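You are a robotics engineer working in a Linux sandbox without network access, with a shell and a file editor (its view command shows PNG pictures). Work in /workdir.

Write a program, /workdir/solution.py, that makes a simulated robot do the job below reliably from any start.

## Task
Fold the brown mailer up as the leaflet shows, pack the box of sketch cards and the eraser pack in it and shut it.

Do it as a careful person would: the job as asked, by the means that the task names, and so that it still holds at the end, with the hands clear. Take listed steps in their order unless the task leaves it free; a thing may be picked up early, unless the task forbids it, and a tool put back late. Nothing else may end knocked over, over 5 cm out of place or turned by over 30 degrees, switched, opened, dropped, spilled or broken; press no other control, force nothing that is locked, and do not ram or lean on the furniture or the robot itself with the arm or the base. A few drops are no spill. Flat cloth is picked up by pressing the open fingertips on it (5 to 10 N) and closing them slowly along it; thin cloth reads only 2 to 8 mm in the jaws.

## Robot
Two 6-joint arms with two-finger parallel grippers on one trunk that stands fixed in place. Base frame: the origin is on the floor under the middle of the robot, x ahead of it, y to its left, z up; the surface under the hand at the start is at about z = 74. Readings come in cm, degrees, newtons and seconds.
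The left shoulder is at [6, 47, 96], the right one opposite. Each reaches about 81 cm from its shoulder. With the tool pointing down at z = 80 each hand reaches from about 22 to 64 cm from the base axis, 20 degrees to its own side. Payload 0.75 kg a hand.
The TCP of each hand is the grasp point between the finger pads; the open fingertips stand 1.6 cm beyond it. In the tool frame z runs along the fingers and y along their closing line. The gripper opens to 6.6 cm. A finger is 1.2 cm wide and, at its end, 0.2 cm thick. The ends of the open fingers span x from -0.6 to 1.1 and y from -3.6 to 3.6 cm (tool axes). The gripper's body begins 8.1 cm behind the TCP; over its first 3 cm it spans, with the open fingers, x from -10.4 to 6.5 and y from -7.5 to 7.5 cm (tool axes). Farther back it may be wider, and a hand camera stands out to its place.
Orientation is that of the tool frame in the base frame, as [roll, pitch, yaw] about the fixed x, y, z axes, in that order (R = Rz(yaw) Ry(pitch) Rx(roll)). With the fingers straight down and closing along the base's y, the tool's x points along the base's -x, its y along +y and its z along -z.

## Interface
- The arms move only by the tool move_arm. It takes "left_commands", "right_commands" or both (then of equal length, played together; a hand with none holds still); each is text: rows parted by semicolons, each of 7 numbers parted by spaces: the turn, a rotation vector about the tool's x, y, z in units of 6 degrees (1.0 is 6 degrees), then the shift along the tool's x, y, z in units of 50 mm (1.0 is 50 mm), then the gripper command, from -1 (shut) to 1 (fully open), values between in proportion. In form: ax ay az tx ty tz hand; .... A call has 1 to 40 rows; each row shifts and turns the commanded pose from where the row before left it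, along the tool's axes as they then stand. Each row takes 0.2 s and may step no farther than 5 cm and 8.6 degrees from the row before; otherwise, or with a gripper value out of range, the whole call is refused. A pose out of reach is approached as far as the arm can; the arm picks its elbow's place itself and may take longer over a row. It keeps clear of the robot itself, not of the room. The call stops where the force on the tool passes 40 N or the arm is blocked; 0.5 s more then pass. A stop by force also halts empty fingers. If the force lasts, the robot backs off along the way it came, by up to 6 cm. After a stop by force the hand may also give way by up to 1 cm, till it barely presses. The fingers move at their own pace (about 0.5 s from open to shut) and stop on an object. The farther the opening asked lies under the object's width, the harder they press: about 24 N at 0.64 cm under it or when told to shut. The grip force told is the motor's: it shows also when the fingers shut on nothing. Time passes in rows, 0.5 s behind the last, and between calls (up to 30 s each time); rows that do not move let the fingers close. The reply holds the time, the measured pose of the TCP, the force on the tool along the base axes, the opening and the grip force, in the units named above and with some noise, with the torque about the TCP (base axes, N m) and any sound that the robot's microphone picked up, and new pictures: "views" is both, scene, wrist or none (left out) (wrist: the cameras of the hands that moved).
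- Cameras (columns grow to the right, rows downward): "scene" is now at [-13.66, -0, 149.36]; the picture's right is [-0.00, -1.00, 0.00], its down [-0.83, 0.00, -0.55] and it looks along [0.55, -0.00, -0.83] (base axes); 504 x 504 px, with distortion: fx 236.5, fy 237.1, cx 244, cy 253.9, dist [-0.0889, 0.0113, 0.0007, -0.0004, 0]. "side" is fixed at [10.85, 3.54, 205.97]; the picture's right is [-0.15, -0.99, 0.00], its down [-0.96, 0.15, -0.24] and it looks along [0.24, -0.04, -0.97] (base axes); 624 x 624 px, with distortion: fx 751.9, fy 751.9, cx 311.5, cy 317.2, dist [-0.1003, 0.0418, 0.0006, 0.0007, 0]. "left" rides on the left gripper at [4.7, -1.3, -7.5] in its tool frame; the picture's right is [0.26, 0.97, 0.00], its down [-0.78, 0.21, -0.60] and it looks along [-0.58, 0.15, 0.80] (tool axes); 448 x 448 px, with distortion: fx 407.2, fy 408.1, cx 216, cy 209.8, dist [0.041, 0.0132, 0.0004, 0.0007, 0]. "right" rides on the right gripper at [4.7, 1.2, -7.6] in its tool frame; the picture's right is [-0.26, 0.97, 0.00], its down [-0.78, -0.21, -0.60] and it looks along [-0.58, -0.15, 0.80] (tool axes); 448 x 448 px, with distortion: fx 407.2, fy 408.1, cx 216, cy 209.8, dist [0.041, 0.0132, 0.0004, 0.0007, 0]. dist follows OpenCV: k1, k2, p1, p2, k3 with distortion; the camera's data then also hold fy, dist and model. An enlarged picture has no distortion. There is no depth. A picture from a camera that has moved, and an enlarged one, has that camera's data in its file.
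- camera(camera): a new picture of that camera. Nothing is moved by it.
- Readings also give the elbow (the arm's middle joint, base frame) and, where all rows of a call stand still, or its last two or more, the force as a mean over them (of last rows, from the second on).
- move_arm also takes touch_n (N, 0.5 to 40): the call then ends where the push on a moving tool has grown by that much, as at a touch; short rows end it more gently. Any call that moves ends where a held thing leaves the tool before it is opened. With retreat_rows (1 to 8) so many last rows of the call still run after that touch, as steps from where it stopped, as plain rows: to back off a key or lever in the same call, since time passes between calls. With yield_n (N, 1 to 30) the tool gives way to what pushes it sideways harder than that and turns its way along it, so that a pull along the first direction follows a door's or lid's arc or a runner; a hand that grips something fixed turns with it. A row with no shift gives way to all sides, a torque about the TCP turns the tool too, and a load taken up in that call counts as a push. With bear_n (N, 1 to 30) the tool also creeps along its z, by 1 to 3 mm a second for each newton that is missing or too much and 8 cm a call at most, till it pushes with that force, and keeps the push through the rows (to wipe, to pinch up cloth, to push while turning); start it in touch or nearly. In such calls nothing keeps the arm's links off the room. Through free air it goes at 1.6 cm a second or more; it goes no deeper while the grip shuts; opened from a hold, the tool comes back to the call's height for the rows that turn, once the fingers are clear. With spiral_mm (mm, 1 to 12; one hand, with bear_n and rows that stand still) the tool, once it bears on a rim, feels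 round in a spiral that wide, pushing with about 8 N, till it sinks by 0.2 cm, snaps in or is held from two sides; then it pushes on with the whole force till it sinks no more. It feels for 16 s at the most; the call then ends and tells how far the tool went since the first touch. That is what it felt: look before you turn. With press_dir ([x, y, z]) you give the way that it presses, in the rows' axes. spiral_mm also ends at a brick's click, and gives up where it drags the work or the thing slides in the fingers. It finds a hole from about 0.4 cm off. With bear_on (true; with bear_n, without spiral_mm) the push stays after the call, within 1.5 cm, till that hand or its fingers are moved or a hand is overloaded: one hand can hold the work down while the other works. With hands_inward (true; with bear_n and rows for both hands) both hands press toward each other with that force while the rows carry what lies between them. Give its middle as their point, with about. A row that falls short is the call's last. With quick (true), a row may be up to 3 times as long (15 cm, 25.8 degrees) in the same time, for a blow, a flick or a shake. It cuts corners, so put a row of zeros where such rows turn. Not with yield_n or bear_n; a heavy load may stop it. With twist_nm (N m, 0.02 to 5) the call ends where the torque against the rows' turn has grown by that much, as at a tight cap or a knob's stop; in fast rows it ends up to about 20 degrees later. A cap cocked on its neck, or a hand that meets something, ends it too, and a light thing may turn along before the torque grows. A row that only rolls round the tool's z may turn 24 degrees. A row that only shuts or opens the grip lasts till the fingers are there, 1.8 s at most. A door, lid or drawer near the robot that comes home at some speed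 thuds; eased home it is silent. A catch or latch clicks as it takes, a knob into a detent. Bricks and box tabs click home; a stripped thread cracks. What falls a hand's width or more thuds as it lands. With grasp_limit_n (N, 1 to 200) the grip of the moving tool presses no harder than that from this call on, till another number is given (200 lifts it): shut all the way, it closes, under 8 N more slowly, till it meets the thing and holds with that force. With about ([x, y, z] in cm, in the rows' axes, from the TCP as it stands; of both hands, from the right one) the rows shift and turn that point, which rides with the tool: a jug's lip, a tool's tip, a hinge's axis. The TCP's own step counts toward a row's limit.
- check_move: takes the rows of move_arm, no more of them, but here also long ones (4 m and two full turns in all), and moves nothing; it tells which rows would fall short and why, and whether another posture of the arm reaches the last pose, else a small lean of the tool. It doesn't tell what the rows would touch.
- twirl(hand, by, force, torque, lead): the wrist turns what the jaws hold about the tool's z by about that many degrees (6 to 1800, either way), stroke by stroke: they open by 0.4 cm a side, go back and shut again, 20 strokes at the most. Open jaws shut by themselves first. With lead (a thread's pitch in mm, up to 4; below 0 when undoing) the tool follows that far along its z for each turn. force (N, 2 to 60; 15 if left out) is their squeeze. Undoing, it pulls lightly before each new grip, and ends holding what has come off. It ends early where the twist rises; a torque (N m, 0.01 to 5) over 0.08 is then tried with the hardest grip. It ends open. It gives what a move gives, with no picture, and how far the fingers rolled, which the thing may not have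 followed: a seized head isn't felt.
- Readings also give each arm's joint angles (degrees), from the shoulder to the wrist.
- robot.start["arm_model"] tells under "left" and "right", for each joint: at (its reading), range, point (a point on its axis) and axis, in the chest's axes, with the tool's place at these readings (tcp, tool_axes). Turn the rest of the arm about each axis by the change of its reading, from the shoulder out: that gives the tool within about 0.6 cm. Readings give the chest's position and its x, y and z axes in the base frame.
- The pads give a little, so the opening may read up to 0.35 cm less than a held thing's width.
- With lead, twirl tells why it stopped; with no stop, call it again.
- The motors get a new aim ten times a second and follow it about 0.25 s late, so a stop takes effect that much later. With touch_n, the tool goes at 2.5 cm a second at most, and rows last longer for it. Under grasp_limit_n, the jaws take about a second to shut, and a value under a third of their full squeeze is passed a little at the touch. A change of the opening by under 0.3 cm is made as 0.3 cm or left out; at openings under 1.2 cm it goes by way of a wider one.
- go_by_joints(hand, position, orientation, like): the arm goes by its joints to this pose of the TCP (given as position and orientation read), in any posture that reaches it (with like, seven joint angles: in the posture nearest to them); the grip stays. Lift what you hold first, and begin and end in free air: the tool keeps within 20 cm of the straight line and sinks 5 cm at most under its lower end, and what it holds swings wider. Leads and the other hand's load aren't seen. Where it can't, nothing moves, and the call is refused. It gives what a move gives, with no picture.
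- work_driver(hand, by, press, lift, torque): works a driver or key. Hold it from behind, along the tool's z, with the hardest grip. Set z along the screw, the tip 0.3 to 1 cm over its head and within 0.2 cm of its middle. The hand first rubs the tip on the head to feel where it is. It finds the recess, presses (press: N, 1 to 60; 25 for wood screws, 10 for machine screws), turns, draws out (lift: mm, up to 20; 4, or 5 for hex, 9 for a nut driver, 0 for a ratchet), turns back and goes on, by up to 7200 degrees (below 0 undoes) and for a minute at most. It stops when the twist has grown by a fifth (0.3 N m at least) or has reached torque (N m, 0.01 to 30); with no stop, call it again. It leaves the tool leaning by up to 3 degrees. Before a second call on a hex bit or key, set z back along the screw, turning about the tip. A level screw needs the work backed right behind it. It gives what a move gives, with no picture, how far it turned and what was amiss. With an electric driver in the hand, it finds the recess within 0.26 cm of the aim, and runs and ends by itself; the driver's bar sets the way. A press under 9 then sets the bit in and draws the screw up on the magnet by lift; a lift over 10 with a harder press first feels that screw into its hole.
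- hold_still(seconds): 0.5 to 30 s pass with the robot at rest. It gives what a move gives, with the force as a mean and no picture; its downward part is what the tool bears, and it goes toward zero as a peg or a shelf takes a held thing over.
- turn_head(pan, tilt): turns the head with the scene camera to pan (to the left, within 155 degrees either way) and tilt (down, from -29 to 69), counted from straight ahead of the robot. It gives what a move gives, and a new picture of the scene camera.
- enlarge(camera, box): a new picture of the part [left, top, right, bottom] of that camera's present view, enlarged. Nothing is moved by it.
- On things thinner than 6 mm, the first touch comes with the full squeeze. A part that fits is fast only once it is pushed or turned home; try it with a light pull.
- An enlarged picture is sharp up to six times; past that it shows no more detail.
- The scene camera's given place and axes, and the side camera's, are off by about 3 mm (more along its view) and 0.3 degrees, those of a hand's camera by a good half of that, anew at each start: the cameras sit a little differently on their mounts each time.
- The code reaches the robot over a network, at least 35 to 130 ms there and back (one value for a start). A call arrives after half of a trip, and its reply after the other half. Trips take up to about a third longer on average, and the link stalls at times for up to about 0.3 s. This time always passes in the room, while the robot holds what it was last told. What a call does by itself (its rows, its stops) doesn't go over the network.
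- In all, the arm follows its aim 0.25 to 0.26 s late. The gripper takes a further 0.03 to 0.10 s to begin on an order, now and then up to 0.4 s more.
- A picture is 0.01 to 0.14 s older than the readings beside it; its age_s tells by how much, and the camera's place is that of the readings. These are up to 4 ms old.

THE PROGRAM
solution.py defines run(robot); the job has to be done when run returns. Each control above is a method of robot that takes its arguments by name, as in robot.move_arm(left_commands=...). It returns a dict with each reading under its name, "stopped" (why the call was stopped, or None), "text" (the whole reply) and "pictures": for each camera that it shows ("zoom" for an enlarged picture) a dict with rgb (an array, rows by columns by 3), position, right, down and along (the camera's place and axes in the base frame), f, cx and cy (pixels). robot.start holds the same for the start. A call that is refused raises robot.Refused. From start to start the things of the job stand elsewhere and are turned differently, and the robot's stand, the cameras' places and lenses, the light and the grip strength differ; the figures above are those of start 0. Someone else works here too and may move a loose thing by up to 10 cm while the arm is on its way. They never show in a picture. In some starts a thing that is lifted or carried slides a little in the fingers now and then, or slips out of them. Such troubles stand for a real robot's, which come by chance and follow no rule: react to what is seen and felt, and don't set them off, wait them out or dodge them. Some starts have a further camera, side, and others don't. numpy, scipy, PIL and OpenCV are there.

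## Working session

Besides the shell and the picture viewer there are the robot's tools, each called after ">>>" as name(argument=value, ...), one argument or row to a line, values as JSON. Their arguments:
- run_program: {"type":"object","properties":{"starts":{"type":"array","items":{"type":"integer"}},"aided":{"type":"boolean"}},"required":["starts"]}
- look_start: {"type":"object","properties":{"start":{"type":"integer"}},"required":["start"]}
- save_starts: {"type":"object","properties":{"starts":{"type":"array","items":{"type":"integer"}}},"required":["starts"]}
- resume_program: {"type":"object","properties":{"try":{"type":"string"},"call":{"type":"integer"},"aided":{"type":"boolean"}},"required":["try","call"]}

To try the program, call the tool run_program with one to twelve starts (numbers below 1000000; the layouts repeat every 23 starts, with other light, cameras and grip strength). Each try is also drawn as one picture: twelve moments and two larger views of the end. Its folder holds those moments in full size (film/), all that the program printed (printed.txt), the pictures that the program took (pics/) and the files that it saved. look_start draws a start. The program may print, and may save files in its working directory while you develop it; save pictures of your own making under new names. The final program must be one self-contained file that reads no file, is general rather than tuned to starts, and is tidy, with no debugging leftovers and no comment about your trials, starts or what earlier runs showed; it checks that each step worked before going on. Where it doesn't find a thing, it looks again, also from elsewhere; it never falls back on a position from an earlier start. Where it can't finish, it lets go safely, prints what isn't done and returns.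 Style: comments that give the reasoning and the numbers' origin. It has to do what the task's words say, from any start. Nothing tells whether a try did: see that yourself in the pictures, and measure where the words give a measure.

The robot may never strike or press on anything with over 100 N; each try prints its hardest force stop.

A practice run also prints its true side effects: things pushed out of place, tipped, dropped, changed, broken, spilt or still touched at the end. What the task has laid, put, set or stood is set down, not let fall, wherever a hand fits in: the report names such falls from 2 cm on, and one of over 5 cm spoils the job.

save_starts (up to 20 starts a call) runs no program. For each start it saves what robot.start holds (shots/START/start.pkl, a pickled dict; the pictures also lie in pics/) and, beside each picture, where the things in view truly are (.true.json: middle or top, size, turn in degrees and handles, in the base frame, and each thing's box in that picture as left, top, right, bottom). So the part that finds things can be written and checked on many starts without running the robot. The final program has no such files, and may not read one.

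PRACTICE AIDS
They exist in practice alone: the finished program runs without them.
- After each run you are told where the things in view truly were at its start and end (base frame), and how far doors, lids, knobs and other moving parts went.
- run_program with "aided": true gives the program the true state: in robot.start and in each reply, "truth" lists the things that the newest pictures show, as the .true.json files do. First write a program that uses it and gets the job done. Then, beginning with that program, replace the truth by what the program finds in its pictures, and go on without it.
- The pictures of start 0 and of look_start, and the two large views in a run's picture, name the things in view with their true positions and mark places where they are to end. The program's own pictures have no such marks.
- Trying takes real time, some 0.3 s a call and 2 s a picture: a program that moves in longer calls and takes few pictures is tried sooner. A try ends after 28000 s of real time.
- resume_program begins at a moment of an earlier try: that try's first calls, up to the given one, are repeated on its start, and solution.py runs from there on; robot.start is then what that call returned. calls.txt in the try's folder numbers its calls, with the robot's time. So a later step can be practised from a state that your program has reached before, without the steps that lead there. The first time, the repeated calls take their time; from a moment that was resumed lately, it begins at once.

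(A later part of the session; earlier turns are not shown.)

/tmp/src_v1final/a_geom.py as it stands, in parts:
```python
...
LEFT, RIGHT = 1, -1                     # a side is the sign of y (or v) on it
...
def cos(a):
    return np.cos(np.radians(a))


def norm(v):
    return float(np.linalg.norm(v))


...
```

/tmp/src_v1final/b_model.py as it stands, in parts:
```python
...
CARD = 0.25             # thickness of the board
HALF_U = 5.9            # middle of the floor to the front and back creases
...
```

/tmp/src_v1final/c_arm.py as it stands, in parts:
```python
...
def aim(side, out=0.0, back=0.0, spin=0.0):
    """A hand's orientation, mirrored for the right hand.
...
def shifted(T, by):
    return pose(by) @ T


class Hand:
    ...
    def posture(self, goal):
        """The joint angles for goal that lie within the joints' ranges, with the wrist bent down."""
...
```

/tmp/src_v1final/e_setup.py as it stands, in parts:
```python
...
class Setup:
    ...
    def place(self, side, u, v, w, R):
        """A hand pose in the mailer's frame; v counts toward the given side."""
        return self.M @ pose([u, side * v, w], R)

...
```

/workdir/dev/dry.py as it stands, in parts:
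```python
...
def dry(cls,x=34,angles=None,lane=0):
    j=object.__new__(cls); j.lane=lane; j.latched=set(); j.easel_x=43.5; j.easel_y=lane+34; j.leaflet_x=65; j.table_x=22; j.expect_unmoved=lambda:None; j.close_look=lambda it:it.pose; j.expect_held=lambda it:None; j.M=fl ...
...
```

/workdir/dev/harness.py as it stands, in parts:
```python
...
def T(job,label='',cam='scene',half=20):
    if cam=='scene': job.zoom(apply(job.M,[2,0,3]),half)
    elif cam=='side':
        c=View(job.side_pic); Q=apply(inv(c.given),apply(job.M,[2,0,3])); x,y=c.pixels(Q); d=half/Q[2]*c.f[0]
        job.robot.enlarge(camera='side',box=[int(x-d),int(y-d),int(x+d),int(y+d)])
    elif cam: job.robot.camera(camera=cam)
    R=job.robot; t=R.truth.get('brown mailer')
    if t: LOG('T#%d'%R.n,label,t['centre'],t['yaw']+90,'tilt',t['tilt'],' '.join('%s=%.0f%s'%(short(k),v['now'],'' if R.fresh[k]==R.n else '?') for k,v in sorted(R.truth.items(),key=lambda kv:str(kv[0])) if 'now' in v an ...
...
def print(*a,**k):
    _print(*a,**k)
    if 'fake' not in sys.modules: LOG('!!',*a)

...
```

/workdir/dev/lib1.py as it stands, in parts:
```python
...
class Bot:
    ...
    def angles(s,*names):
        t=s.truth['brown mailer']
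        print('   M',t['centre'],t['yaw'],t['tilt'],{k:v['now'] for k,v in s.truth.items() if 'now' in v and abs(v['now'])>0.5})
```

```bash
cd /workdir; cat dev/dry.py | head -120; cat dev/easel.py
```

```text
#!/usr/bin/env python3
"""dry.py <<EOF ... script using j ... EOF : runs the program's motions with ideal arms and reports tight places."""
import sys; sys.path.insert(0,'/workdir/dev'); import fake,numpy as np,cv2,traceback,pickle
G=fake.source(); globals().update({k:v for k,v in G.items() if k[0]!='_'})
NOTES=[]; SHOTS=[]; OBST={}; ONLY=[]
def noted(job,angles):
    def deco(f):
        def g(*a,**k):
            T=f(*a,**k); NOTES.append((T,angles(*a,**k))); return T
        return g
    return deco
G['noted']=noted
for n in ('S','T_','T','LOG','sync'): globals()[n]=G[n]=lambda *a,**k:None
def hand_cloud(T,o,k=3): return np.vstack([apply(P,fake.PARTS[a]['S'][::k]) for a,P in fake.part_poses(T,o).items()])
def card_gaps(M,ang,T,o):
    F=panel_frames(ang); PP=fake.part_poses(T,o); out={}; c=apply(T,[0,0,-11])
    tips=[apply(T,[0,sg*o/2,0]) for sg in (1,-1)]
    for n in F:
        W=apply(M@F[n],fake.panel_samples(G,n)); W=W[np.linalg.norm(W-c,axis=1)<15]
        if not len(W): continue
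        for a,P in PP.items():
            V=W[np.linalg.norm(W-tips[a=='f-'],axis=1)>1.7] if a[0]=='f' else W
            if len(V):
                d=fake.sd(a,P,V).min()-.125
                if d<(.1 if a[0]=='f' else 1.0): out[short(n)+'/'+(a[0] if a[0]=='f' else a)]=min(d,out.get(short(n)+'/'+a[0],9))
    return out
class DryArms(Arms):
    def __init__(s,job):
        s.job=job; s.hands=fake.hands(G); s.quiet=False; s.carrying=False; s.adrift=set(); s.cramped=False
        for k,h in s.hands.items():
            A=job.parked(k); h.q_goal=h.q_read=h.inverse(A,h.at); h.opening=h.width=OPEN; h.sag=np.zeros(6)
    def play(s,rows,options):
        rows={k:[x[:2] for x in r] for k,r in rows.items()}; n=len(next(iter(rows.values()))); bad={}
        def low(key,v,i):
            if v<bad.get(key,(99,))[0]: bad[key]=(v,i)
        for i in range(n):
            for k,r in rows.items():
                h=s[k]; T,o=r[i]; q=h.inverse(T,h.q_goal); t=NAME[k][0]+':'
                if np.abs(q-h.q_goal).max()>22: low(t+'jump',-np.abs(q-h.q_goal).max(),i)
                h.q_goal=h.q_read=q; h.opening=o; h.width=max(o,getattr(s,'held',.25))
                reach=norm(T[:3,3]-21.55*T[:3,2]-[6,k*47,96]); m=np.minimum(q-h.limits[:,0],h.limits[:,1]-q)
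                if reach>57.5: low(t+'reach',58.5-reach,i)
                if m.min()<10: low(t+'limit%d'%(m.argmin()+1),m.min(),i)
                if q[4]<15: low(t+'pitch',q[4],i)
            if s.quiet or (i%2 and i<n-1): continue
            ang=dict(s.job.angles)
            for k,r in rows.items():
                if NOTES:
                    d=[norm(N[:3,3]-r[i][0][:3,3])+norm(N[:3,:3]-r[i][0][:3,:3]) for N,_ in NOTES]
                    if min(d)<1: ang.update(NOTES[int(np.argmin(d))][1])
            for k,h in s.hands.items():
                T,o=h.goal,h.opening; t=NAME[k][0]+':'
                if k in rows or ang!=s.job.angles:
                    for key,v in card_gaps(s.job.M,ang,T,o).items(): low(t+key,v,i)
                if k in rows:
                    d,a,w=fake.hand_room(T,o)
                    if d<(1.5 if w=='plate' else .8): low(t+w+'/'+a,d,i)
                    if OBST:
                        W=hand_cloud(T,o)
                        for nm,(B,size) in OBST.items():
                            d=(np.abs(apply(inv(B),W)-[0,0,size[2]/2])-np.array(size)/2).max(1).min()
                            if d<3: low(t+nm,d,i)
            hh=fake.hand_hand(s[1].goal,s[1].opening,s[-1].goal,s[-1].opening)
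            if hh[0]<2.5: low('HH/%s/%s'%hh[1:],hh[0],i)
            s.last=ang
        if ONLY: bad={k:v for k,v in bad.items() if any(o in k for o in ONLY)}
        if bad:
            fr=[f for f in traceback.extract_stack() if f.name not in('move','play','<module>','logged_move')]
            print('%s:%s<%s [%d]'%(fr[-1].name if fr else '',(fr[-1].lineno if fr else 0),fr[-2].name if len(fr)>1 else '',n),' '.join('%s=%.1f@%d'%(k,*v) for k,v in bad.items()))
        return {'stopped':None}
    def take(s,reply,moved): pass
class Dummy:
    def __getattr__(s,n): return lambda **k:{}
def dry(cls,x=34,angles=None,lane=0):
    j=object.__new__(cls); j.lane=lane; j.latched=set(); j.easel_x=43.5; j.easel_y=lane+34; j.leaflet_x=65; j.table_x=22; j.expect_unmoved=lambda:None; j.close_look=lambda it:it.pose; j.expect_held=lambda it:None; j.M=flat_pose(x,lane,74,0); j.angles={**{n:0. for n in PANELS if n!='floor'},**(angles or {})}; j.arms=DryArms(j); j.robot=Dummy(); j.dry=True; return j
def snap(j,ang=None): SHOTS.append((j.M,{**j.angles,**(ang or {})},[(h.goal,h.opening) for h in j.arms.hands.values()]))
exec(sys.stdin.read())
if SHOTS: cv2.imwrite('/workdir/pics/m.png',np.vstack([fake.draw(G,M,a,h,size=300) for M,a,h in SHOTS])[...,::-1])
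# clearance of the left arm to the easel, per step; exec'd inside dry.py
def arm_axes(h,q):
    T,pts=np.eye(4),[]
    for axis,point,angle in zip(h.axes,h.points,q-h.at):
        pts.append(apply(T,point)); T=T@about(point,turn(axis,angle))
    return pts[2],pts[4]
def boxes(hx,hy):
    return {'board':([hx+3.7,hy-9.5,74],[hx+4.3,hy+9.5,90]),'holder':([hx-6,hy-10,74],[hx+6,hy+10,78]),'clips':([hx-3.9,hy-5.5,74],[hx-2.5,hy+5.5,79.2]),'cup':([hx-17.1,hy+.4,74],[hx-12.9,hy+4.6,80])}
def bdist(W,lo,hi):
    d=np.maximum(np.array(lo)-W,W-np.array(hi)); return (np.linalg.norm(np.maximum(d,0),axis=1)+np.minimum(d.max(1),0)).min()
REC=[]
_play=DryArms.play
def play(s,rows,options):
    if LEFT in rows:
        h=s[LEFT]; q=h.q_goal
        fr=[f for f in traceback.extract_stack() if f.name not in('move','play','<module>','logged_move','<lambda>')]
        name='%s<%s'%(fr[-1].name,fr[-2].name) if len(fr)>1 else fr[-1].name if fr else ''
        for r in rows[LEFT]:
            q=h.inverse(r[0],q); e,w=arm_axes(h,q); T=r[0]
            fore=e+(w-e)*np.linspace(0,1,31)[:,None]; neck=w+T[:3,2]*np.linspace(0,9,10)[:,None]
            W=np.vstack([apply(P,fake.PARTS[a]['S'][::3]) for a,P in fake.part_poses(T,r[1]).items() if a!='wrist'])
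            REC.append((getattr(s.job,'label','')+' '+name,fore,neck,W))
    return _play(s,rows,options)
DryArms.play=play
def report(hx,hy,lim=3,rf=0,rn=0):
    out={}
    for name,fore,neck,W in REC:
        for b,(lo,hi) in boxes(hx,hy).items():
            for part,P,r in(('fore',fore,rf),('neck',neck,rn),('hand',W,0)):
                d=bdist(P,lo,hi)-r
                if d<lim: o=out.setdefault(name,{}); o[part+'/'+b]=min(d,o.get(part+'/'+b,99))
    print('holder',hx,hy)
    for n,o in out.items(): print('   ',n,' '.join('%s=%.1f'%kv for kv in o.items()))
def whole(hx,hy,first_x=33,lane=None):
    REC.clear(); j=dry(Job,first_x); j.easel_x,j.easel_y=hx-5.5,hy-10; j.lane=float(np.clip(j.easel_y-34,-5.5,0)) if lane is None else lane; j.arms.quiet=True
    j.follow=lambda:None; j.M=j.station(first_x)
    j.label='back'; j.pry_ear(RIGHT,'back'); j.raise_wall(RIGHT,'back'); j.set_wall('back',j.station(35.5)); j.drag(j.station(WORK_X))
    j.label='front'; j.pry_ear(RIGHT,'front'); j.raise_wall(RIGHT,'front'); j.set_wall('front',j.station(WORK_X))
    for s in SIDES:
        j.label='ears'+NAME[s]; j.hold_floor(-s); j.label+='F'; j.fold_ear(s,'front'); j.label+='B'; j.fold_ear(s,'back'); j.unhold(-s)
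    for s in SIDES: j.label='side'+NAME[s]; j.lift_side(s); j.roll_side(s)
    j.label='flap'; j.bend_flap(RIGHT); j.label='wings'; j.wings_in(SHUTTING_PLACE); j.label='tuck'; j.tuck_in(RIGHT); j.label='redrag'; j.drag(SHUTTING_PLACE)
    return j
def whole2(hx,hy,far,first_x=33,quiet=True):
    REC.clear(); j=dry(Job,first_x); j.easel_x,j.easel_y=hx-5.5,hy-10; j.lane=max(far,-5.5); j.arms.quiet=quiet
    st=lambda x,y:flat_pose(x,y,74,0)
    j.follow=lambda:None; j.M=st(first_x,j.lane)
    j.label='back'; j.pry_ear(RIGHT,'back'); j.raise_wall(RIGHT,'back'); j.set_wall('back',st(35.5,far)); j.drag(st(WORK_X,j.lane))
    j.label='front'; j.pry_ear(RIGHT,'front'); j.raise_wall(RIGHT,'front'); j.set_wall('front',st(WORK_X,far))
    for s in SIDES:
        j.label='ears'+NAME[s]; j.hold_floor(-s); j.label+='F'; j.fold_ear(s,'front'); j.label+='B'; j.fold_ear(s,'back'); j.unhold(-s)
    for s in SIDES:
        j.label='side'+NAME[s]
        if s==RIGHT: j.latched.add(LEFT); j.drag(st(WORK_X,j.lane))
        j.lift_side(s); j.roll_side(s)
    j.label='flap'; j.bend_flap(RIGHT); j.label='wings'; j.wings_in(SHUTTING_PLACE); j.label='tuck'; j.tuck_in(RIGHT); j.label='redrag'; j.drag(SHUTTING_PLACE)
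    return j
def whole3(hx,hy,first_x=33,quiet=True,off=(0,0)):
    REC.clear(); j=dry(Job,first_x); j.easel_x,j.easel_y=hx-5.5,hy-10; j.calibrate=j.survey=lambda:None; j.M=flat_pose(first_x-1,0,74,0); j.prepare(); j.arms.quiet=quiet
    st=lambda x:shifted(j.station(x),[*off,0]); fp=shifted(j.folding_place,[*off,0])
    j.follow=lambda:None; j.M=st(j.first_x)
    j.label='back'; j.pry_ear(RIGHT,'back'); j.raise_wall(RIGHT,'back'); j.set_wall('back',j.station(BACK_X)); j.drag(st(WORK_X))
    j.label='front'; j.pry_ear(RIGHT,'front'); j.raise_wall(RIGHT,'front'); j.set_wall('front',j.folding_place); j.M=fp
    for s in SIDES:
        j.label='ears'+NAME[s]; j.hold_floor(-s); j.label+='F'; j.fold_ear(s,'front'); j.label+='B'; j.fold_ear(s,'back'); j.unhold(-s)
    for s in SIDES: j.label='side'+NAME[s]; j.lift_side(s); j.roll_side(s); j.latched.add(s)
    j.drag(st(WORK_X)); OBST.clear()
    j.label='flap'; j.bend_flap(RIGHT); j.label='wings'; j.wings_in(SHUTTING_PLACE); j.label='tuck'; j.tuck_in(RIGHT); j.label='redrag'; j.drag(SHUTTING_PLACE)
    return j
```

```bash
cd /workdir; for s in 41 44 139; do echo == $s; grep -n "come:934<hold \|hold:958" runs/098_start$s/log.txt | cut -c1-160; done; sed -n 1,3p runs/098_start44/calls.txt | cut -c1-200; grep -n "^25[0-4]\b" runs/098_start44/calls.txt | cut -c1-300
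```

```text
== 41
69:  #69 come:934<hold | l 8.5 6.1 1.4 lag -0.2 -0.1 0.0 F 1 -0 2 o3.02
70:  #71 hold:958<pry_ear | l 8.4 6.0 0.5 lag -0.1 0.0 -0.2 F -4 4 22 o3.05
77:  #78 come:934<hold | l -1.0 1.5 1.2 lag -0.0 -0.1 0.3 F -1 3 2 o6.55
78:  #80 hold:958<raise_wall | l -1.0 1.3 0.6 lag -0.0 0.1 -0.3 F 0 3 23 o6.60
107:  #111 come:934<hold | l -8.4 6.0 1.6 lag 0.1 -0.0 -0.1 F 0 -0 2 o3.05
108:  #113 hold:958<pry_ear | l -8.3 5.9 0.5 lag 0.0 0.1 -0.3 F -3 1 21 o3.07
115:  #120 come:934<hold | l -1.2 2.2 1.1 lag 0.2 0.1 0.4 F -0 -0 2 o6.60
116:  #122 hold:958<raise_wall | l -1.0 2.2 0.4 lag 0.0 0.1 -0.1 F 1 -2 22 o6.60
139:  #147 come:934<hold | r -1.7 -3.6 1.2 lag 0.0 0.4 0.2 F 1 0 2 o0.00
140:  #149 hold:958<hold_floor | r -1.6 -3.4 0.4 lag -0.1 0.2 -0.1 F -5 -7 23 o0.00
161:  #169 come:934<hold | l -1.8 3.4 1.1 lag 0.1 -0.2 0.3 F -0 -1 1 o0.00
162:  #171 hold:958<hold_floor | l -1.6 3.3 0.4 lag -0.1 -0.1 -0.1 F -4 5 23 o0.00
194:  #204 come:934<hold | r -1.4 -3.4 1.3 lag -0.3 0.2 0.1 F 2 0 1 o0.00
195:  #206 hold:958<hold_floor | r -1.6 -3.3 0.4 lag -0.1 0.1 -0.1 F -3 -4 21 o0.00
237:  #250 come:934<hold | l -2.1 3.7 0.9 lag 0.4 -0.5 0.6 F -1 2 1 o0.00
238:  #252 hold:958<hold_floor | l -1.9 3.2 0.4 lag 0.2 0.0 -0.1 F -3 4 21 o0.00
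== 44
94:  #96 come:934<hold | l 8.4 6.1 1.7 lag -0.1 -0.1 -0.2 F 0 -2 2 o3.04
95:  #98 hold:958<pry_ear | l 8.4 6.0 0.6 lag -0.1 0.0 -0.4 F -5 5 22 o3.06
102:  #105 come:934<hold | l -1.0 1.6 1.3 lag 0.0 -0.2 0.2 F -1 6 3 o6.56
103:  #107 hold:958<raise_wall | l -0.8 1.1 0.7 lag -0.2 0.3 -0.5 F 1 1 24 o6.58
132:  #138 come:934<hold | l -8.3 5.9 1.6 lag -0.0 0.1 -0.2 F 0 -0 2 o3.04
133:  #140 hold:958<pry_ear | l -8.3 5.8 0.6 lag 0.0 0.2 -0.4 F -1 4 23 o3.06
140:  #147 come:934<hold | l -0.8 2.6 1.2 lag -0.2 -0.2 0.3 F 0 1 1 o6.60
141:  #149 hold:958<raise_wall | l -0.8 2.5 0.5 lag -0.2 -0.1 -0.2 F -1 4 24 o6.56
164:  #174 come:934<hold | r -1.9 -3.5 1.3 lag 0.2 0.3 0.2 F 2 -0 2 o0.00
165:  #176 hold:958<hold_floor | r -1.8 -3.4 0.4 lag 0.1 0.2 -0.2 F -5 -7 24 o0.00
186:  #196 come:934<hold | l -2.3 3.4 1.2 lag 0.6 -0.2 0.3 F -1 0 2 o0.00
187:  #198 hold:958<hold_floor | l -2.0 3.0 0.5 lag 0.3 0.2 -0.3 F -2 3 23 o0.00
219:  #231 come:934<hold | r -1.8 -3.3 1.4 lag 0.1 0.1 0.1 F 1 0 1 o0.00
220:  #233 hold:958<hold_floor | r -1.7 -3.3 0.4 lag 0.0 0.1 -0.2 F -4 -5 23 o0.00
262:  #277 come:934<hold | l -2.0 3.6 0.8 lag 0.3 -0.4 0.7 F 1 0 2 o0.00
263:  #279 hold:958<hold_floor | l -1.8 3.2 0.5 lag 0.1 0.0 -0.3 F -3 5 26 o0.00
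== 139
71:  #70 come:934<hold | l 8.5 5.9 1.6 lag -0.2 0.1 -0.1 F -0 -0 2 o2.99
72:  #72 hold:958<pry_ear | l 8.6 5.9 0.5 lag -0.3 0.1 -0.2 F -2 2 20 o3.01
79:  #79 come:934<hold | l -1.1 1.3 1.2 lag 0.1 0.1 0.2 F -2 5 1 o6.56
80:  #81 hold:958<raise_wall | l -0.8 0.9 0.6 lag -0.2 0.4 -0.3 F 3 -5 20 o6.54
109:  #112 come:934<hold | l -8.1 6.2 1.6 lag -0.2 -0.2 -0.1 F 0 -1 2 o2.98
110:  #114 hold:958<pry_ear | l -8.3 6.0 0.5 lag -0.0 -0.0 -0.2 F -2 4 23 o2.99
117:  #121 come:934<hold | l -1.0 2.5 1.2 lag 0.0 -0.1 0.3 F 1 -1 2 o6.57
118:  #123 hold:958<raise_wall | l -0.9 2.4 0.3 lag -0.1 -0.1 -0.1 F 1 1 22 o6.54
141:  #148 come:934<hold | r -1.7 -3.4 1.2 lag 0.0 0.2 0.2 F -0 0 2 o0.00
142:  #150 hold:958<hold_floor | r -1.6 -3.3 0.4 lag -0.1 0.1 -0.1 F -3 -6 24 o0.00
163:  #170 come:934<hold | l -2.2 3.4 1.0 lag 0.5 -0.2 0.5 F -0 -1 1 o0.00
164:  #172 hold:958<hold_floor | l -2.0 3.0 0.4 lag 0.3 0.2 -0.1 F -3 4 23 o0.00
196:  #205 come:934<hold | r -1.8 -3.5 1.4 lag 0.1 0.3 0.1 F -0 -0 2 o0.00
197:  #207 hold:958<hold_floor | r -1.7 -3.4 0.4 lag 0.0 0.2 -0.1 F -4 -7 24 o0.00
227:  #235 come:934<hold | l -1.9 3.5 1.0 lag 0.2 -0.3 0.4 F -1 1 2 o0.00
228:  #237 hold:958<hold_floor | l -1.8 3.3 0.4 lag 0.1 -0.1 -0.1 F -3 5 21 o0.00
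1 0.8 s move_arm
2 4.7 s move_arm
3 5.5 s go_by_joints
250:250 670.1 s go_by_joints
251:251 670.9 s go_by_joints
252:252 679.7 s move_arm
253:253 683.9 s move_arm
254:254 685.2 s move_arm
```

```bash
cd /workdir; python3 dev/dry.py <<'E'
j=dry(Job,38.5,lane=-8.5); h=j.arms[LEFT]
j.angles.update(front=91,back=91)
def rep(n,T):
    q=h.posture(T); print(n,'reach %.1f'%norm(T[:3,3]-21.55*T[:3,2]-[6,47,96]),np.round(q))
for lean in (10,15,20,24):
  for dz in (0,3.5,8):
    rep('wall lean %d dz %.1f'%(lean,dz),shifted(j.place(LEFT,-HALF_U-2.7*cos(91),2.5,2.8,aim(LEFT,lean,0,90)),dz*Z))
for dz in (0,1.2,9): rep('hold',shifted(j.place(LEFT,-1.7,3.2,CARD,aim(LEFT,22,-8,90)),dz*Z))
print(h.limits)
E
```

```text
wall lean 10 dz 0.0 reach 56.0 [ 61.  54.  57.   6.  60. 149.]
wall lean 10 dz 3.5 reach 56.3 [ 61.  51.  56.   5.  64. 149.]
wall lean 10 dz 8.0 reach 56.9 [ 61.  48.  53.   5.  70. 150.]
wall lean 15 dz 0.0 reach 54.4 [ 61.  51.  64.   9.  52. 146.]
wall lean 15 dz 3.5 reach 54.6 [ 61.  48.  63.   9.  56. 146.]
wall lean 15 dz 8.0 reach 55.2 [ 61.  44.  61.   8.  62. 147.]
wall lean 20 dz 0.0 reach 52.9 [ 60.  48.  71.  14.  44. 141.]
wall lean 20 dz 3.5 reach 53.0 [ 60.  45.  70.  13.  48. 142.]
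wall lean 20 dz 8.0 reach 53.6 [ 60.  41.  68.  12.  54. 144.]
wall lean 24 dz 0.0 reach 51.6 [ 59.  47.  75.  20.  39. 136.]
wall lean 24 dz 3.5 reach 51.8 [ 59.  43.  75.  18.  43. 138.]
wall lean 24 dz 8.0 reach 52.3 [ 59.  39.  73.  16.  49. 140.]
hold reach 52.3 [ 58.  51.  72.   8.  34. 143.]
hold reach 52.3 [ 58.  49.  73.   8.  35. 144.]
hold reach 52.8 [ 58.  42.  71.   7.  45. 145.]
[[-175.  175.]
 [-104.   70.]
 [   2.  178.]
 [-175.  175.]
 [-105.  126.]
 [-175.  175.]]
```

```bash
cd /workdir; cat src/a_geom.py src/b_model.py src/h_pack.py
```

```text
"""Fold the brown mailer as its leaflet shows, pack the sketch cards and the eraser pack, and shut it.

The program keeps a model of the mailer: its pose on the table and the angle of each crease. Every
motion is worked out from that model, and after every step the model is fitted to a new picture; a
step is repeated till the picture shows it done. The arms and cameras are first calibrated on the
flat blank. Heights, leans and grips of the hands are chosen so that the hand's body, its cameras and
its wrist clear the table and the other panels, within the ranges of the joints.
"""

import contextlib
import re
from functools import partial

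import cv2
import numpy as np
from scipy.optimize import least_squares
from scipy.spatial.transform import Rotation

LEFT, RIGHT = 1, -1                     # a side is the sign of y (or v) on it
SIDES = (LEFT, RIGHT)
NAME = {LEFT: "left", RIGHT: "right"}
X, Y, Z = np.eye(3)
TABLE = 74.0                            # height of the table top
PLATE_X, PLATE_TOP = 18.3, 82.2         # the front edge of the robot's own plate, which the arms stand on


class Trouble(Exception):
    """A step did not work; the text says what is not done."""


# ---------------------------------------------------------------------------
# Geometry (cm and degrees; poses are 4 x 4 matrices)
# ---------------------------------------------------------------------------

def sin(a):
    return np.sin(np.radians(a))


def cos(a):
    return np.cos(np.radians(a))


def norm(v):
    return float(np.linalg.norm(v))


def unit(v):
    return np.asarray(v, float) / norm(v)


def turn(axis, degrees):
    return cv2.Rodrigues(unit(axis) * np.radians(degrees))[0]


def turn_vector(R):
    """The rotation vector of R, in degrees."""
    return np.degrees(Rotation.from_matrix(R).as_rotvec())


def pose(p, R=np.eye(3)):
    T = np.eye(4)
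    T[:3, :3], T[:3, 3] = R, p
    return T


def inv(T):
    return pose(-T[:3, :3].T @ T[:3, 3], T[:3, :3].T)


def apply(T, points):
    return np.asarray(points, float) @ T[:3, :3].T + T[:3, 3]


def about(point, R):
    """The motion that turns by R about a point."""
    return pose(point - R @ np.asarray(point, float), R)


def nudge(x, centre=np.zeros(3)):
    """A shift x[:3] with a turn by the rotation vector x[3:6] about centre."""
    R = cv2.Rodrigues(np.radians(np.asarray(x[3:6], float)))[0]
    return pose(x[:3] + centre - R @ centre, R)


def flat_pose(x, y, z, yaw):
    return pose([x, y, z], turn(Z, yaw))


def yaw_of(T):
    return float(np.degrees(np.arctan2(T[1, 0], T[0, 0])))


def shares(count):
    """The ends of count equal parts of the way from 0 to 1."""
    return (np.arange(count) + 1) / count


def between(A, B, f):
    R = cv2.Rodrigues(np.radians(turn_vector(A[:3, :3].T @ B[:3, :3])) * f)[0]
    return pose(A[:3, 3] + (B[:3, 3] - A[:3, 3]) * f, A[:3, :3] @ R)


# ---------------------------------------------------------------------------
# The mailer. Its frame lies on the table under the middle of the floor:
# u from the front wall to the lid, v to the left, w up. The outline was
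# measured in an enlarged picture of the flat blank, to about 0.3 mm.
# ---------------------------------------------------------------------------

CARD = 0.25             # thickness of the board
HALF_U = 5.9            # middle of the floor to the front and back creases
HALF_V = 9.3            # middle of the floor to the side creases
EAR_V = 9.0             # the ears' creases
WING_V = 8.27           # the lid wings' creases
TUCK_U = 22.65          # the tuck flap's crease
RIM_TOP = 5.6           # height of a finished side wall


class Panel:
    def __init__(self, parent, hinge, axis, outline):
        self.parent = parent
        self.hinge = np.array([*hinge, CARD / 2])
        self.axis = np.array(axis, float)       # positive angles fold the panel in
        self.outline = np.array(outline, float)


def make_panels():
    """Panels by name, each after its parent; those of one side as (name, side)."""
    def both_v(half):
        return half + [(u, -v) for u, v in half[::-1]]

    def both_u(half):
        return half + [(-u, v) for u, v in half[::-1]]

    panels = {
        "floor": Panel(None, (0, 0), Z, both_v([(-HALF_U, HALF_V), (HALF_U, HALF_V)])),
        "front": Panel("floor", (-HALF_U, 0), Y, both_v(
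            [(-5.9, 9.0), (-11.2, 9.0), (-11.2, 1.1), (-10.65, 0.95), (-10.25, 0.55), (-10.1, 0.01)])),
        "back": Panel("floor", (HALF_U, 0), -Y, both_v([(5.9, 9.0), (11.2, 9.0)])),
        "lid": Panel("back", (11.2, 0), -Y, both_v([(11.2, 8.27), (22.65, 8.27)])),
        "tuck": Panel("lid", (22.65, 0), -Y, both_v(
            [(22.65, 7.73), (25.14, 7.73), (25.95, 7.56), (26.67, 7.1), (27.15, 6.4), (27.33, 5.52)])),
    }
    ear = [(6.2, 9.0), (6.2, 14.02), (6.57, 14.42), (9.4, 14.42), (10.8, 11.97), (11.0, 9.0)]
    for s in SIDES:
        for name, parent, crease, outline in (
                ("outer", "floor", HALF_V, both_u([(5.9, 9.3), (6.06, 9.9), (6.06, 14.65)])),
                ("rim", ("outer", s), 14.65, both_u([(5.62, 14.65), (5.62, 15.3)])),
                ("inner", ("rim", s), 15.3, both_u(
                    [(5.62, 15.3), (5.33, 20.35), (4.3, 20.35), (4.05, 20.66), (2.15, 20.66), (1.9, 20.35)])),
                ("front ear", "front", EAR_V, [(-u, v) for u, v in ear]),
                ("back ear", "back", EAR_V, ear),
                ("wing", "lid", WING_V,
                 [(11.45, 8.27), (11.58, 8.9), (11.97, 9.62), (12.64, 10.36), (13.7, 11.18), (14.9, 11.9),
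                  (16.3, 12.56), (20.43, 12.56), (22.0, 8.27)])):
            panels[name, s] = Panel(parent, (0, s * crease), s * X, np.array(outline) * [1, s])
    return panels


PANELS = make_panels()
SLOTS = [np.array([(1.87, 8.43), (4.3, 8.43), (4.3, 8.89), (1.87, 8.89)]) * [a, b]
         for a in (1, -1) for b in (1, -1)]


def panel_frames(angles):
    """For each panel, the motion from where it lies in the flat blank to where it is folded."""
    frames = {}
    for name, panel in PANELS.items():
        frames[name] = np.eye(4) if panel.parent is None else \
            frames[panel.parent] @ about(panel.hinge, turn(panel.axis, angles.get(name, 0.0)))
    return frames


def folded(name, angles, u, v, above=0.0):
    """Where a point of a panel lies when folded; above counts from the middle of the board."""
    return apply(panel_frames(angles)[name], [u, v, CARD / 2 + above])


def lift(outline, w):
    return np.c_[outline, np.full(len(outline), w)]


# ---------------------------------------------------------------------------
# Moving the two things that are to be packed
# ---------------------------------------------------------------------------

# The outermost corners of a hand, from its fingertips: the fingers' rail, the two cameras and the wrist.
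BODY = np.array([(x, y * way, z) for way in SIDES for x, y, z in (
    (1.9, 7.5, -8.9), (-1.9, 7.5, -8.9), (-10.5, 2.2, -11.2), (-11.7, 2.2, -13.7), (6.4, 2.4, -9.8),
    (0, 3.8, -16), (3.8 * way, 0, -22), (0, 3.8, -22))])
WRIST = 21.55                           # from the fingertips to the wrist's axis, by the arm model
REACH = 58.5                            # from a shoulder to its wrist, short of a stretched elbow
PACKING_LEAN = -14                      # keeps the hand's camera off the open lid
CARRY = 1.2                             # things travel so low that a slip does no harm


def fingers(opening):
    """The outer corners of the fingers: at their tips, and where they are thickest."""
    return np.array([(x, (y + opening / 2) * way, z) for way in SIDES for x, y, z in (
        (0, 0.2, 0), (2, 2.4, -5.3), (-2.3, 2.4, -5.3))])


def item_grip(yaw, lean):
    """The hand's pose in the frame of a thing on the table; it takes it 0.8 cm above the table."""
    return pose([0, 0, 0.8], turn(Z, yaw) @ aim(LEFT, 0, lean, 180))


def viewpoint(T):
    """From here the hand's camera has in view what the fingers are to touch at T."""
    return T @ pose([1.5, 0, -5])


def toppling(A, toward):
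    """The drag on the top of a thing that stands on its edge at A which lays it flat."""
    return 3 * A[:3, 1] * np.sign(A[:3, 1] @ toward)


class Pack(Fold):
    """Takes the things out of the blank's way, and later into the tray."""

    def leeway(self, side, poses, opening=OPEN):
        """How well a hand can follow the poses: the least of its margins, each about in cm."""
        hand = self.arms[side]
        q = hand.posture(poses[0])
        least = np.inf
        for T in poses:
            if any(norm((T - B)[:3, 3]) < 4 and norm(turn_vector(T[:3, :3].T @ B[:3, :3])) < 10 for B in hand.barred):
                return 0.0
            q = hand.inverse(T, q)
            P, F, wrist = apply(T, BODY), apply(T, fingers(opening)), apply(T, -WRIST * Z)
            forearm = wrist + 10 * unit(hand.points[1] + 30 * Z - wrist) - 3 * Z
            u, v, w = apply(inv(self.M), P).T
            height = 22 if self.angles["back"] > 10 else 0                          # of the open lid
            least = min(least, np.minimum(q - hand.limits[:, 0], hand.limits[:, 1] - q).min() / 4,
                        q[4] / 4 - 1,                                               # a straight wrist flips over
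                        REACH + 1.5 - norm(wrist - hand.points[1]),
                        P[:, 2].min() - TABLE - 1,
                        np.maximum(P[:, 0] - PLATE_X, P[:, 2] - PLATE_TOP).min() + 0.8,
                        np.maximum(F[:, 0] - PLATE_X, F[:, 2] - PLATE_TOP).min(),
                        np.hypot(P[:, 0] - 6, np.abs(P[:, 1]) - 47).min() - 8,      # the arms' own feet
                        self.room(np.vstack([P, F, forearm])) + 0.5,
                        np.maximum.reduce([np.abs(u - HALF_U) - 2, np.abs(v) - 13, w - height]).min())
        return least

    def carry_way(self, A, B, yaw):
        """A thing's poses from A to B, turning by yaw; it first goes sideways where the easel is in the way."""
        corner = np.array([self.easel_x - 9, self.easel_y - 10])
        a, b = A[:2, 3], B[:2, 3]
        round_easel = a[0] > corner[0] > b[0] and np.interp(self.easel_x, (b[0], a[0]), (b[1], a[1])) > corner[1] + 3
        via = np.array([corner[0], min(a[1], corner[1] + 3)]) if round_easel else (a + b) / 2
        # The turn comes late, away from whatever stands where the thing lay.
        return [flat_pose(*blend(f, [(0, *a), (0.4, *via), (0.8, *b)]), TABLE + CARRY,
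                          yaw_of(A) + yaw * max(0, (f - 0.3) / 0.7)) for f in np.linspace(0, 1, 11)]

    def on_wall(self, T):
        """Whether the open fingers, on their way down to T, would meet the tray's walls."""
        u, v, _ = np.abs(apply(inv(self.M) @ T, fingers(OPEN))).T
        return bool(self.latched) and np.maximum(u - HALF_U, v - HALF_V).min() < 0.5

    def plan(self, item, B, grips, packing=False):
        """The best grip and way to take a thing to B; None if there is none.

        Either end may be ahead; unless it is for packing, the thing may also arrive slewed.
        """
        A, best = item.pose, (np.inf, None)
        for yaw, lean in grips:
            G = item_grip(yaw, lean)
            T = A @ G
            if self.on_wall(T) or self.leeway(item.side, [shifted(viewpoint(T), 5 * Z), viewpoint(T), T]) < 1.5:
                continue
            for slew in (0,) if packing else (0, 45, -45, 90):
                least = (yaw_of(B) + slew - yaw_of(A) + 90) % 180 - 90
                for turned in (least, least - 180, least + 180):
                    way = self.carry_way(A, B, turned)
                    cost = abs(turned) / 60 + abs(lean) / 10 + abs(slew) / 4 + 0.5 * (yaw % 180 > 0)
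                    if packing and (way[-1] @ G)[:3, 0] @ B[:3, 0] < 0:
                        continue            # the hand fits into the tray only the one way round
                    if not packing and norm(A[:2, 3] - B[:2, 3]) < 3 and abs(turned) < 15:
                        continue            # this would change nothing
                    if cost < best[0]:
                        margin = min(self.leeway(item.side, [W @ G for W in way]),
                                     self.room(np.vstack([apply(W, CORNERS * item.size) for W in way[1:]])) + 1)
                        cost += 3 * max(0, 3.5 - margin)
                        if margin > 1.5 and cost < best[0]:
                            best = cost, (G, way)
        return best[1]

    def pick(self, item, G):
        """Take a thing with the grip G; on the way down, the hand's sideways miss is made good."""
        side, hand = item.side, self.arms[item.side]
        self.come({side: [shifted(viewpoint(item.pose @ G), 5 * Z), viewpoint(item.pose @ G)]}, OPEN)
        T = self.close_look(item) @ G
        self.arms.move({side: [shifted(T, 3.5 * Z), shifted(T, 1.8 * Z)]}, speed=0.8, rest=1)
        T = shifted(T, hand.lag * [1, 1, 0])
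        self.arms.move({side: [shifted(T, 1.5 * Z), T]}, speed=0.5, rest=1)
        if hand.lag[2] < -0.5:
            raise Trouble("a finger came down on %s" % item.name)
        self.arms.move({}, grip={side: 0}, grasp_limit_n=12)        # light cartons: half the full squeeze
        self.held_width = item.size[1] if abs(G[1, 1]) > 0.5 else item.size[0]
        self.expect_held(item)
        self.arms.carrying = side

    def expect_held(self, item):
        """The pads give by up to 0.35 cm."""
        if abs(self.arms[item.side].width - self.held_width) > 0.45:
            self.arms.carrying = None
            raise Trouble("%s is not in the fingers" % item.name)

    def put(self, item, T, spare=OPEN):
        """Set a held thing down with the hand at T, open the fingers by spare, and go."""
        side = item.side
        self.arms.move({side: [T, T]}, push={side: [0 * Z, -2 * Z]}, speed=0.5, rest=1)
        self.arms.carrying = None
        self.arms.move({}, grip={side: min(OPEN, self.arms[side].width + spare)}, push={side: 0 * Z},
                       grasp_limit_n=200, rest=2)
        self.leave({side: [T @ pose(-2.5 * Z), T @ pose(-11 * Z)]})

    def slide(self, item, by):
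        """Drag a thing that cannot be taken, with the shut fingertips on its top."""
        side, top = item.side, apply(item.pose, item.shape(item.on_edge)[2] * Z)
        away = np.degrees(np.arctan2(*(top - self.arms[side].points[1])[1::-1]))

        def way(R):
            T = pose(top, R)
            return [shifted(viewpoint(T), 4 * Z), viewpoint(T), T, shifted(T, by)]

        ways = [way(turn(Z, away + bearing) @ aim(side, 0, -lean, spin))
                for lean in (0, 15, -15, 28, 40) for bearing in (0, -25, 25) for spin in (0, 90, 180, -90)]
        margins = [min(3.0, self.leeway(side, poses, 0)) for poses in ways]
        if max(margins) < 1:
            raise Trouble("%s is out of reach" % item.name)
        *above, first, last = ways[int(np.argmax(margins))]
        self.come({side: above}, 0)
        self.close_look(item)
        self.arms.move({side: [shifted(first, 0.5 * Z), first, first]}, push={side: [0 * Z, 0 * Z, -5 * Z]}, speed=0.6)
        self.arms.move({side: last}, speed=0.6)
        self.unhold(side)

    def slide_inside(self, item):
        """Drag a thing that lies amiss in the tray to its place; the other hand keeps the tray from going along."""
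        A = inv(self.M) @ item.pose
        side, by = LEFT if A[1, 3] > 0 else RIGHT, [*item.goes, CARD] - A[:3, 3]
        if item.on_edge:
            by = toppling(A, -A[:3, 3])
        first = pose(apply(A, item.shape(item.on_edge)[2] * Z), aim(side, 15, -16, 90))     # clear of lid and walls
        self.hold_rim(-side, -2, 8.95)
        self.hold(side, self.M @ first, force=5)
        self.arms.move({side: self.M @ shifted(first, by)}, speed=0.6)
        self.unhold(side)
        self.unhold(-side)

    def waiting_place(self, item):
        """Where a thing is out of the way of the blank and the hands, and handy for packing."""
        x, y, yaw = item.waits
        outline = np.vstack(outlines_of(frames_of(self.M, self.angles)))
        beside = item.side * outline[np.abs(outline[:, 0] - x) < 8, 1]
        y = item.side * max(item.side * (y + self.lane), beside.max(initial=0) + 5.5)
        return flat_pose(max(x, self.table_x + 4), y, TABLE, yaw)

    def set_aside(self, item):
        """Take a thing to its waiting place, or first get it to where and how it can be taken."""
        at = item.pose[:3, 3]
        by_tray = self.latched and norm(at - self.M[:3, 3]) < 18
        # It has more room away from the tray, or else toward the middle of the hand's range.
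        freer = unit(at - self.M[:3, 3] if by_tray else [40, item.side * 16, TABLE] - at)
        if item.on_edge:
            return self.slide(item, toppling(item.pose, freer))
        yaws = range(0, 360, 90 if item.size[0] < OPEN - 0.6 else 180)
        grips = [(yaw, lean) for yaw in yaws for lean in (0, -15, 15, -30, 30)]
        plan = self.plan(item, self.waiting_place(item), grips)
        if plan is None:
            return self.slide(item, 7 * freer)
        G, way = plan
        self.pick(item, G)
        self.arms.move({item.side: [W @ G for W in way]}, speed=2)
        self.expect_held(item)
        self.put(item, shifted(way[-1] @ G, -CARRY * Z))

    def pack(self, item):
        """Carry a thing low to the side of the tray, over its wall, and down to its floor."""
        side, inside = item.side, self.M @ pose([*item.goes, CARD])
        if self.in_tray(item.pose):
            return self.slide_inside(item)
        grips = [(0, PACKING_LEAN), (180, PACKING_LEAN)]
        plan = None if item.on_edge else self.plan(item, self.M @ pose([-2, side * 17, 0]), grips, packing=True)
        if plan is None:
            return self.set_aside(item)
        G, way = plan
        beside, inside = way[-1] @ G, inside @ item_grip(0, PACKING_LEAN)
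        entry = shifted(inside, self.along(side, 0.2 - item.goes[0], 0, 0))       # midway between front wall and lid
        # It passes 2 cm over the wall, as it may have slid down in the fingers by one.
        over = [shifted(beside, (RIM_TOP + 2.1 - CARRY) * Z)] + [shifted(entry, (RIM_TOP + h) * Z) for h in (1.9, 0.2)]
        self.pick(item, G)
        self.arms.move({side: [W @ G for W in way]}, speed=2)
        self.expect_held(item)
        self.expect_unmoved()
        self.arms.move({side: over + [shifted(entry, 3 * Z), shifted(inside, 1.5 * Z)]}, speed=1.3)
        self.expect_held(item)
        if self.arms[side].lag[2] < -1.3:           # it has come down on a wall
            self.arms.move({side: over[::-1] + [beside]}, speed=1.5)
            raise Trouble("%s did not go in" % item.name)
        self.put(item, inside, spare=0.7)           # the open fingers have little room between the walls
```

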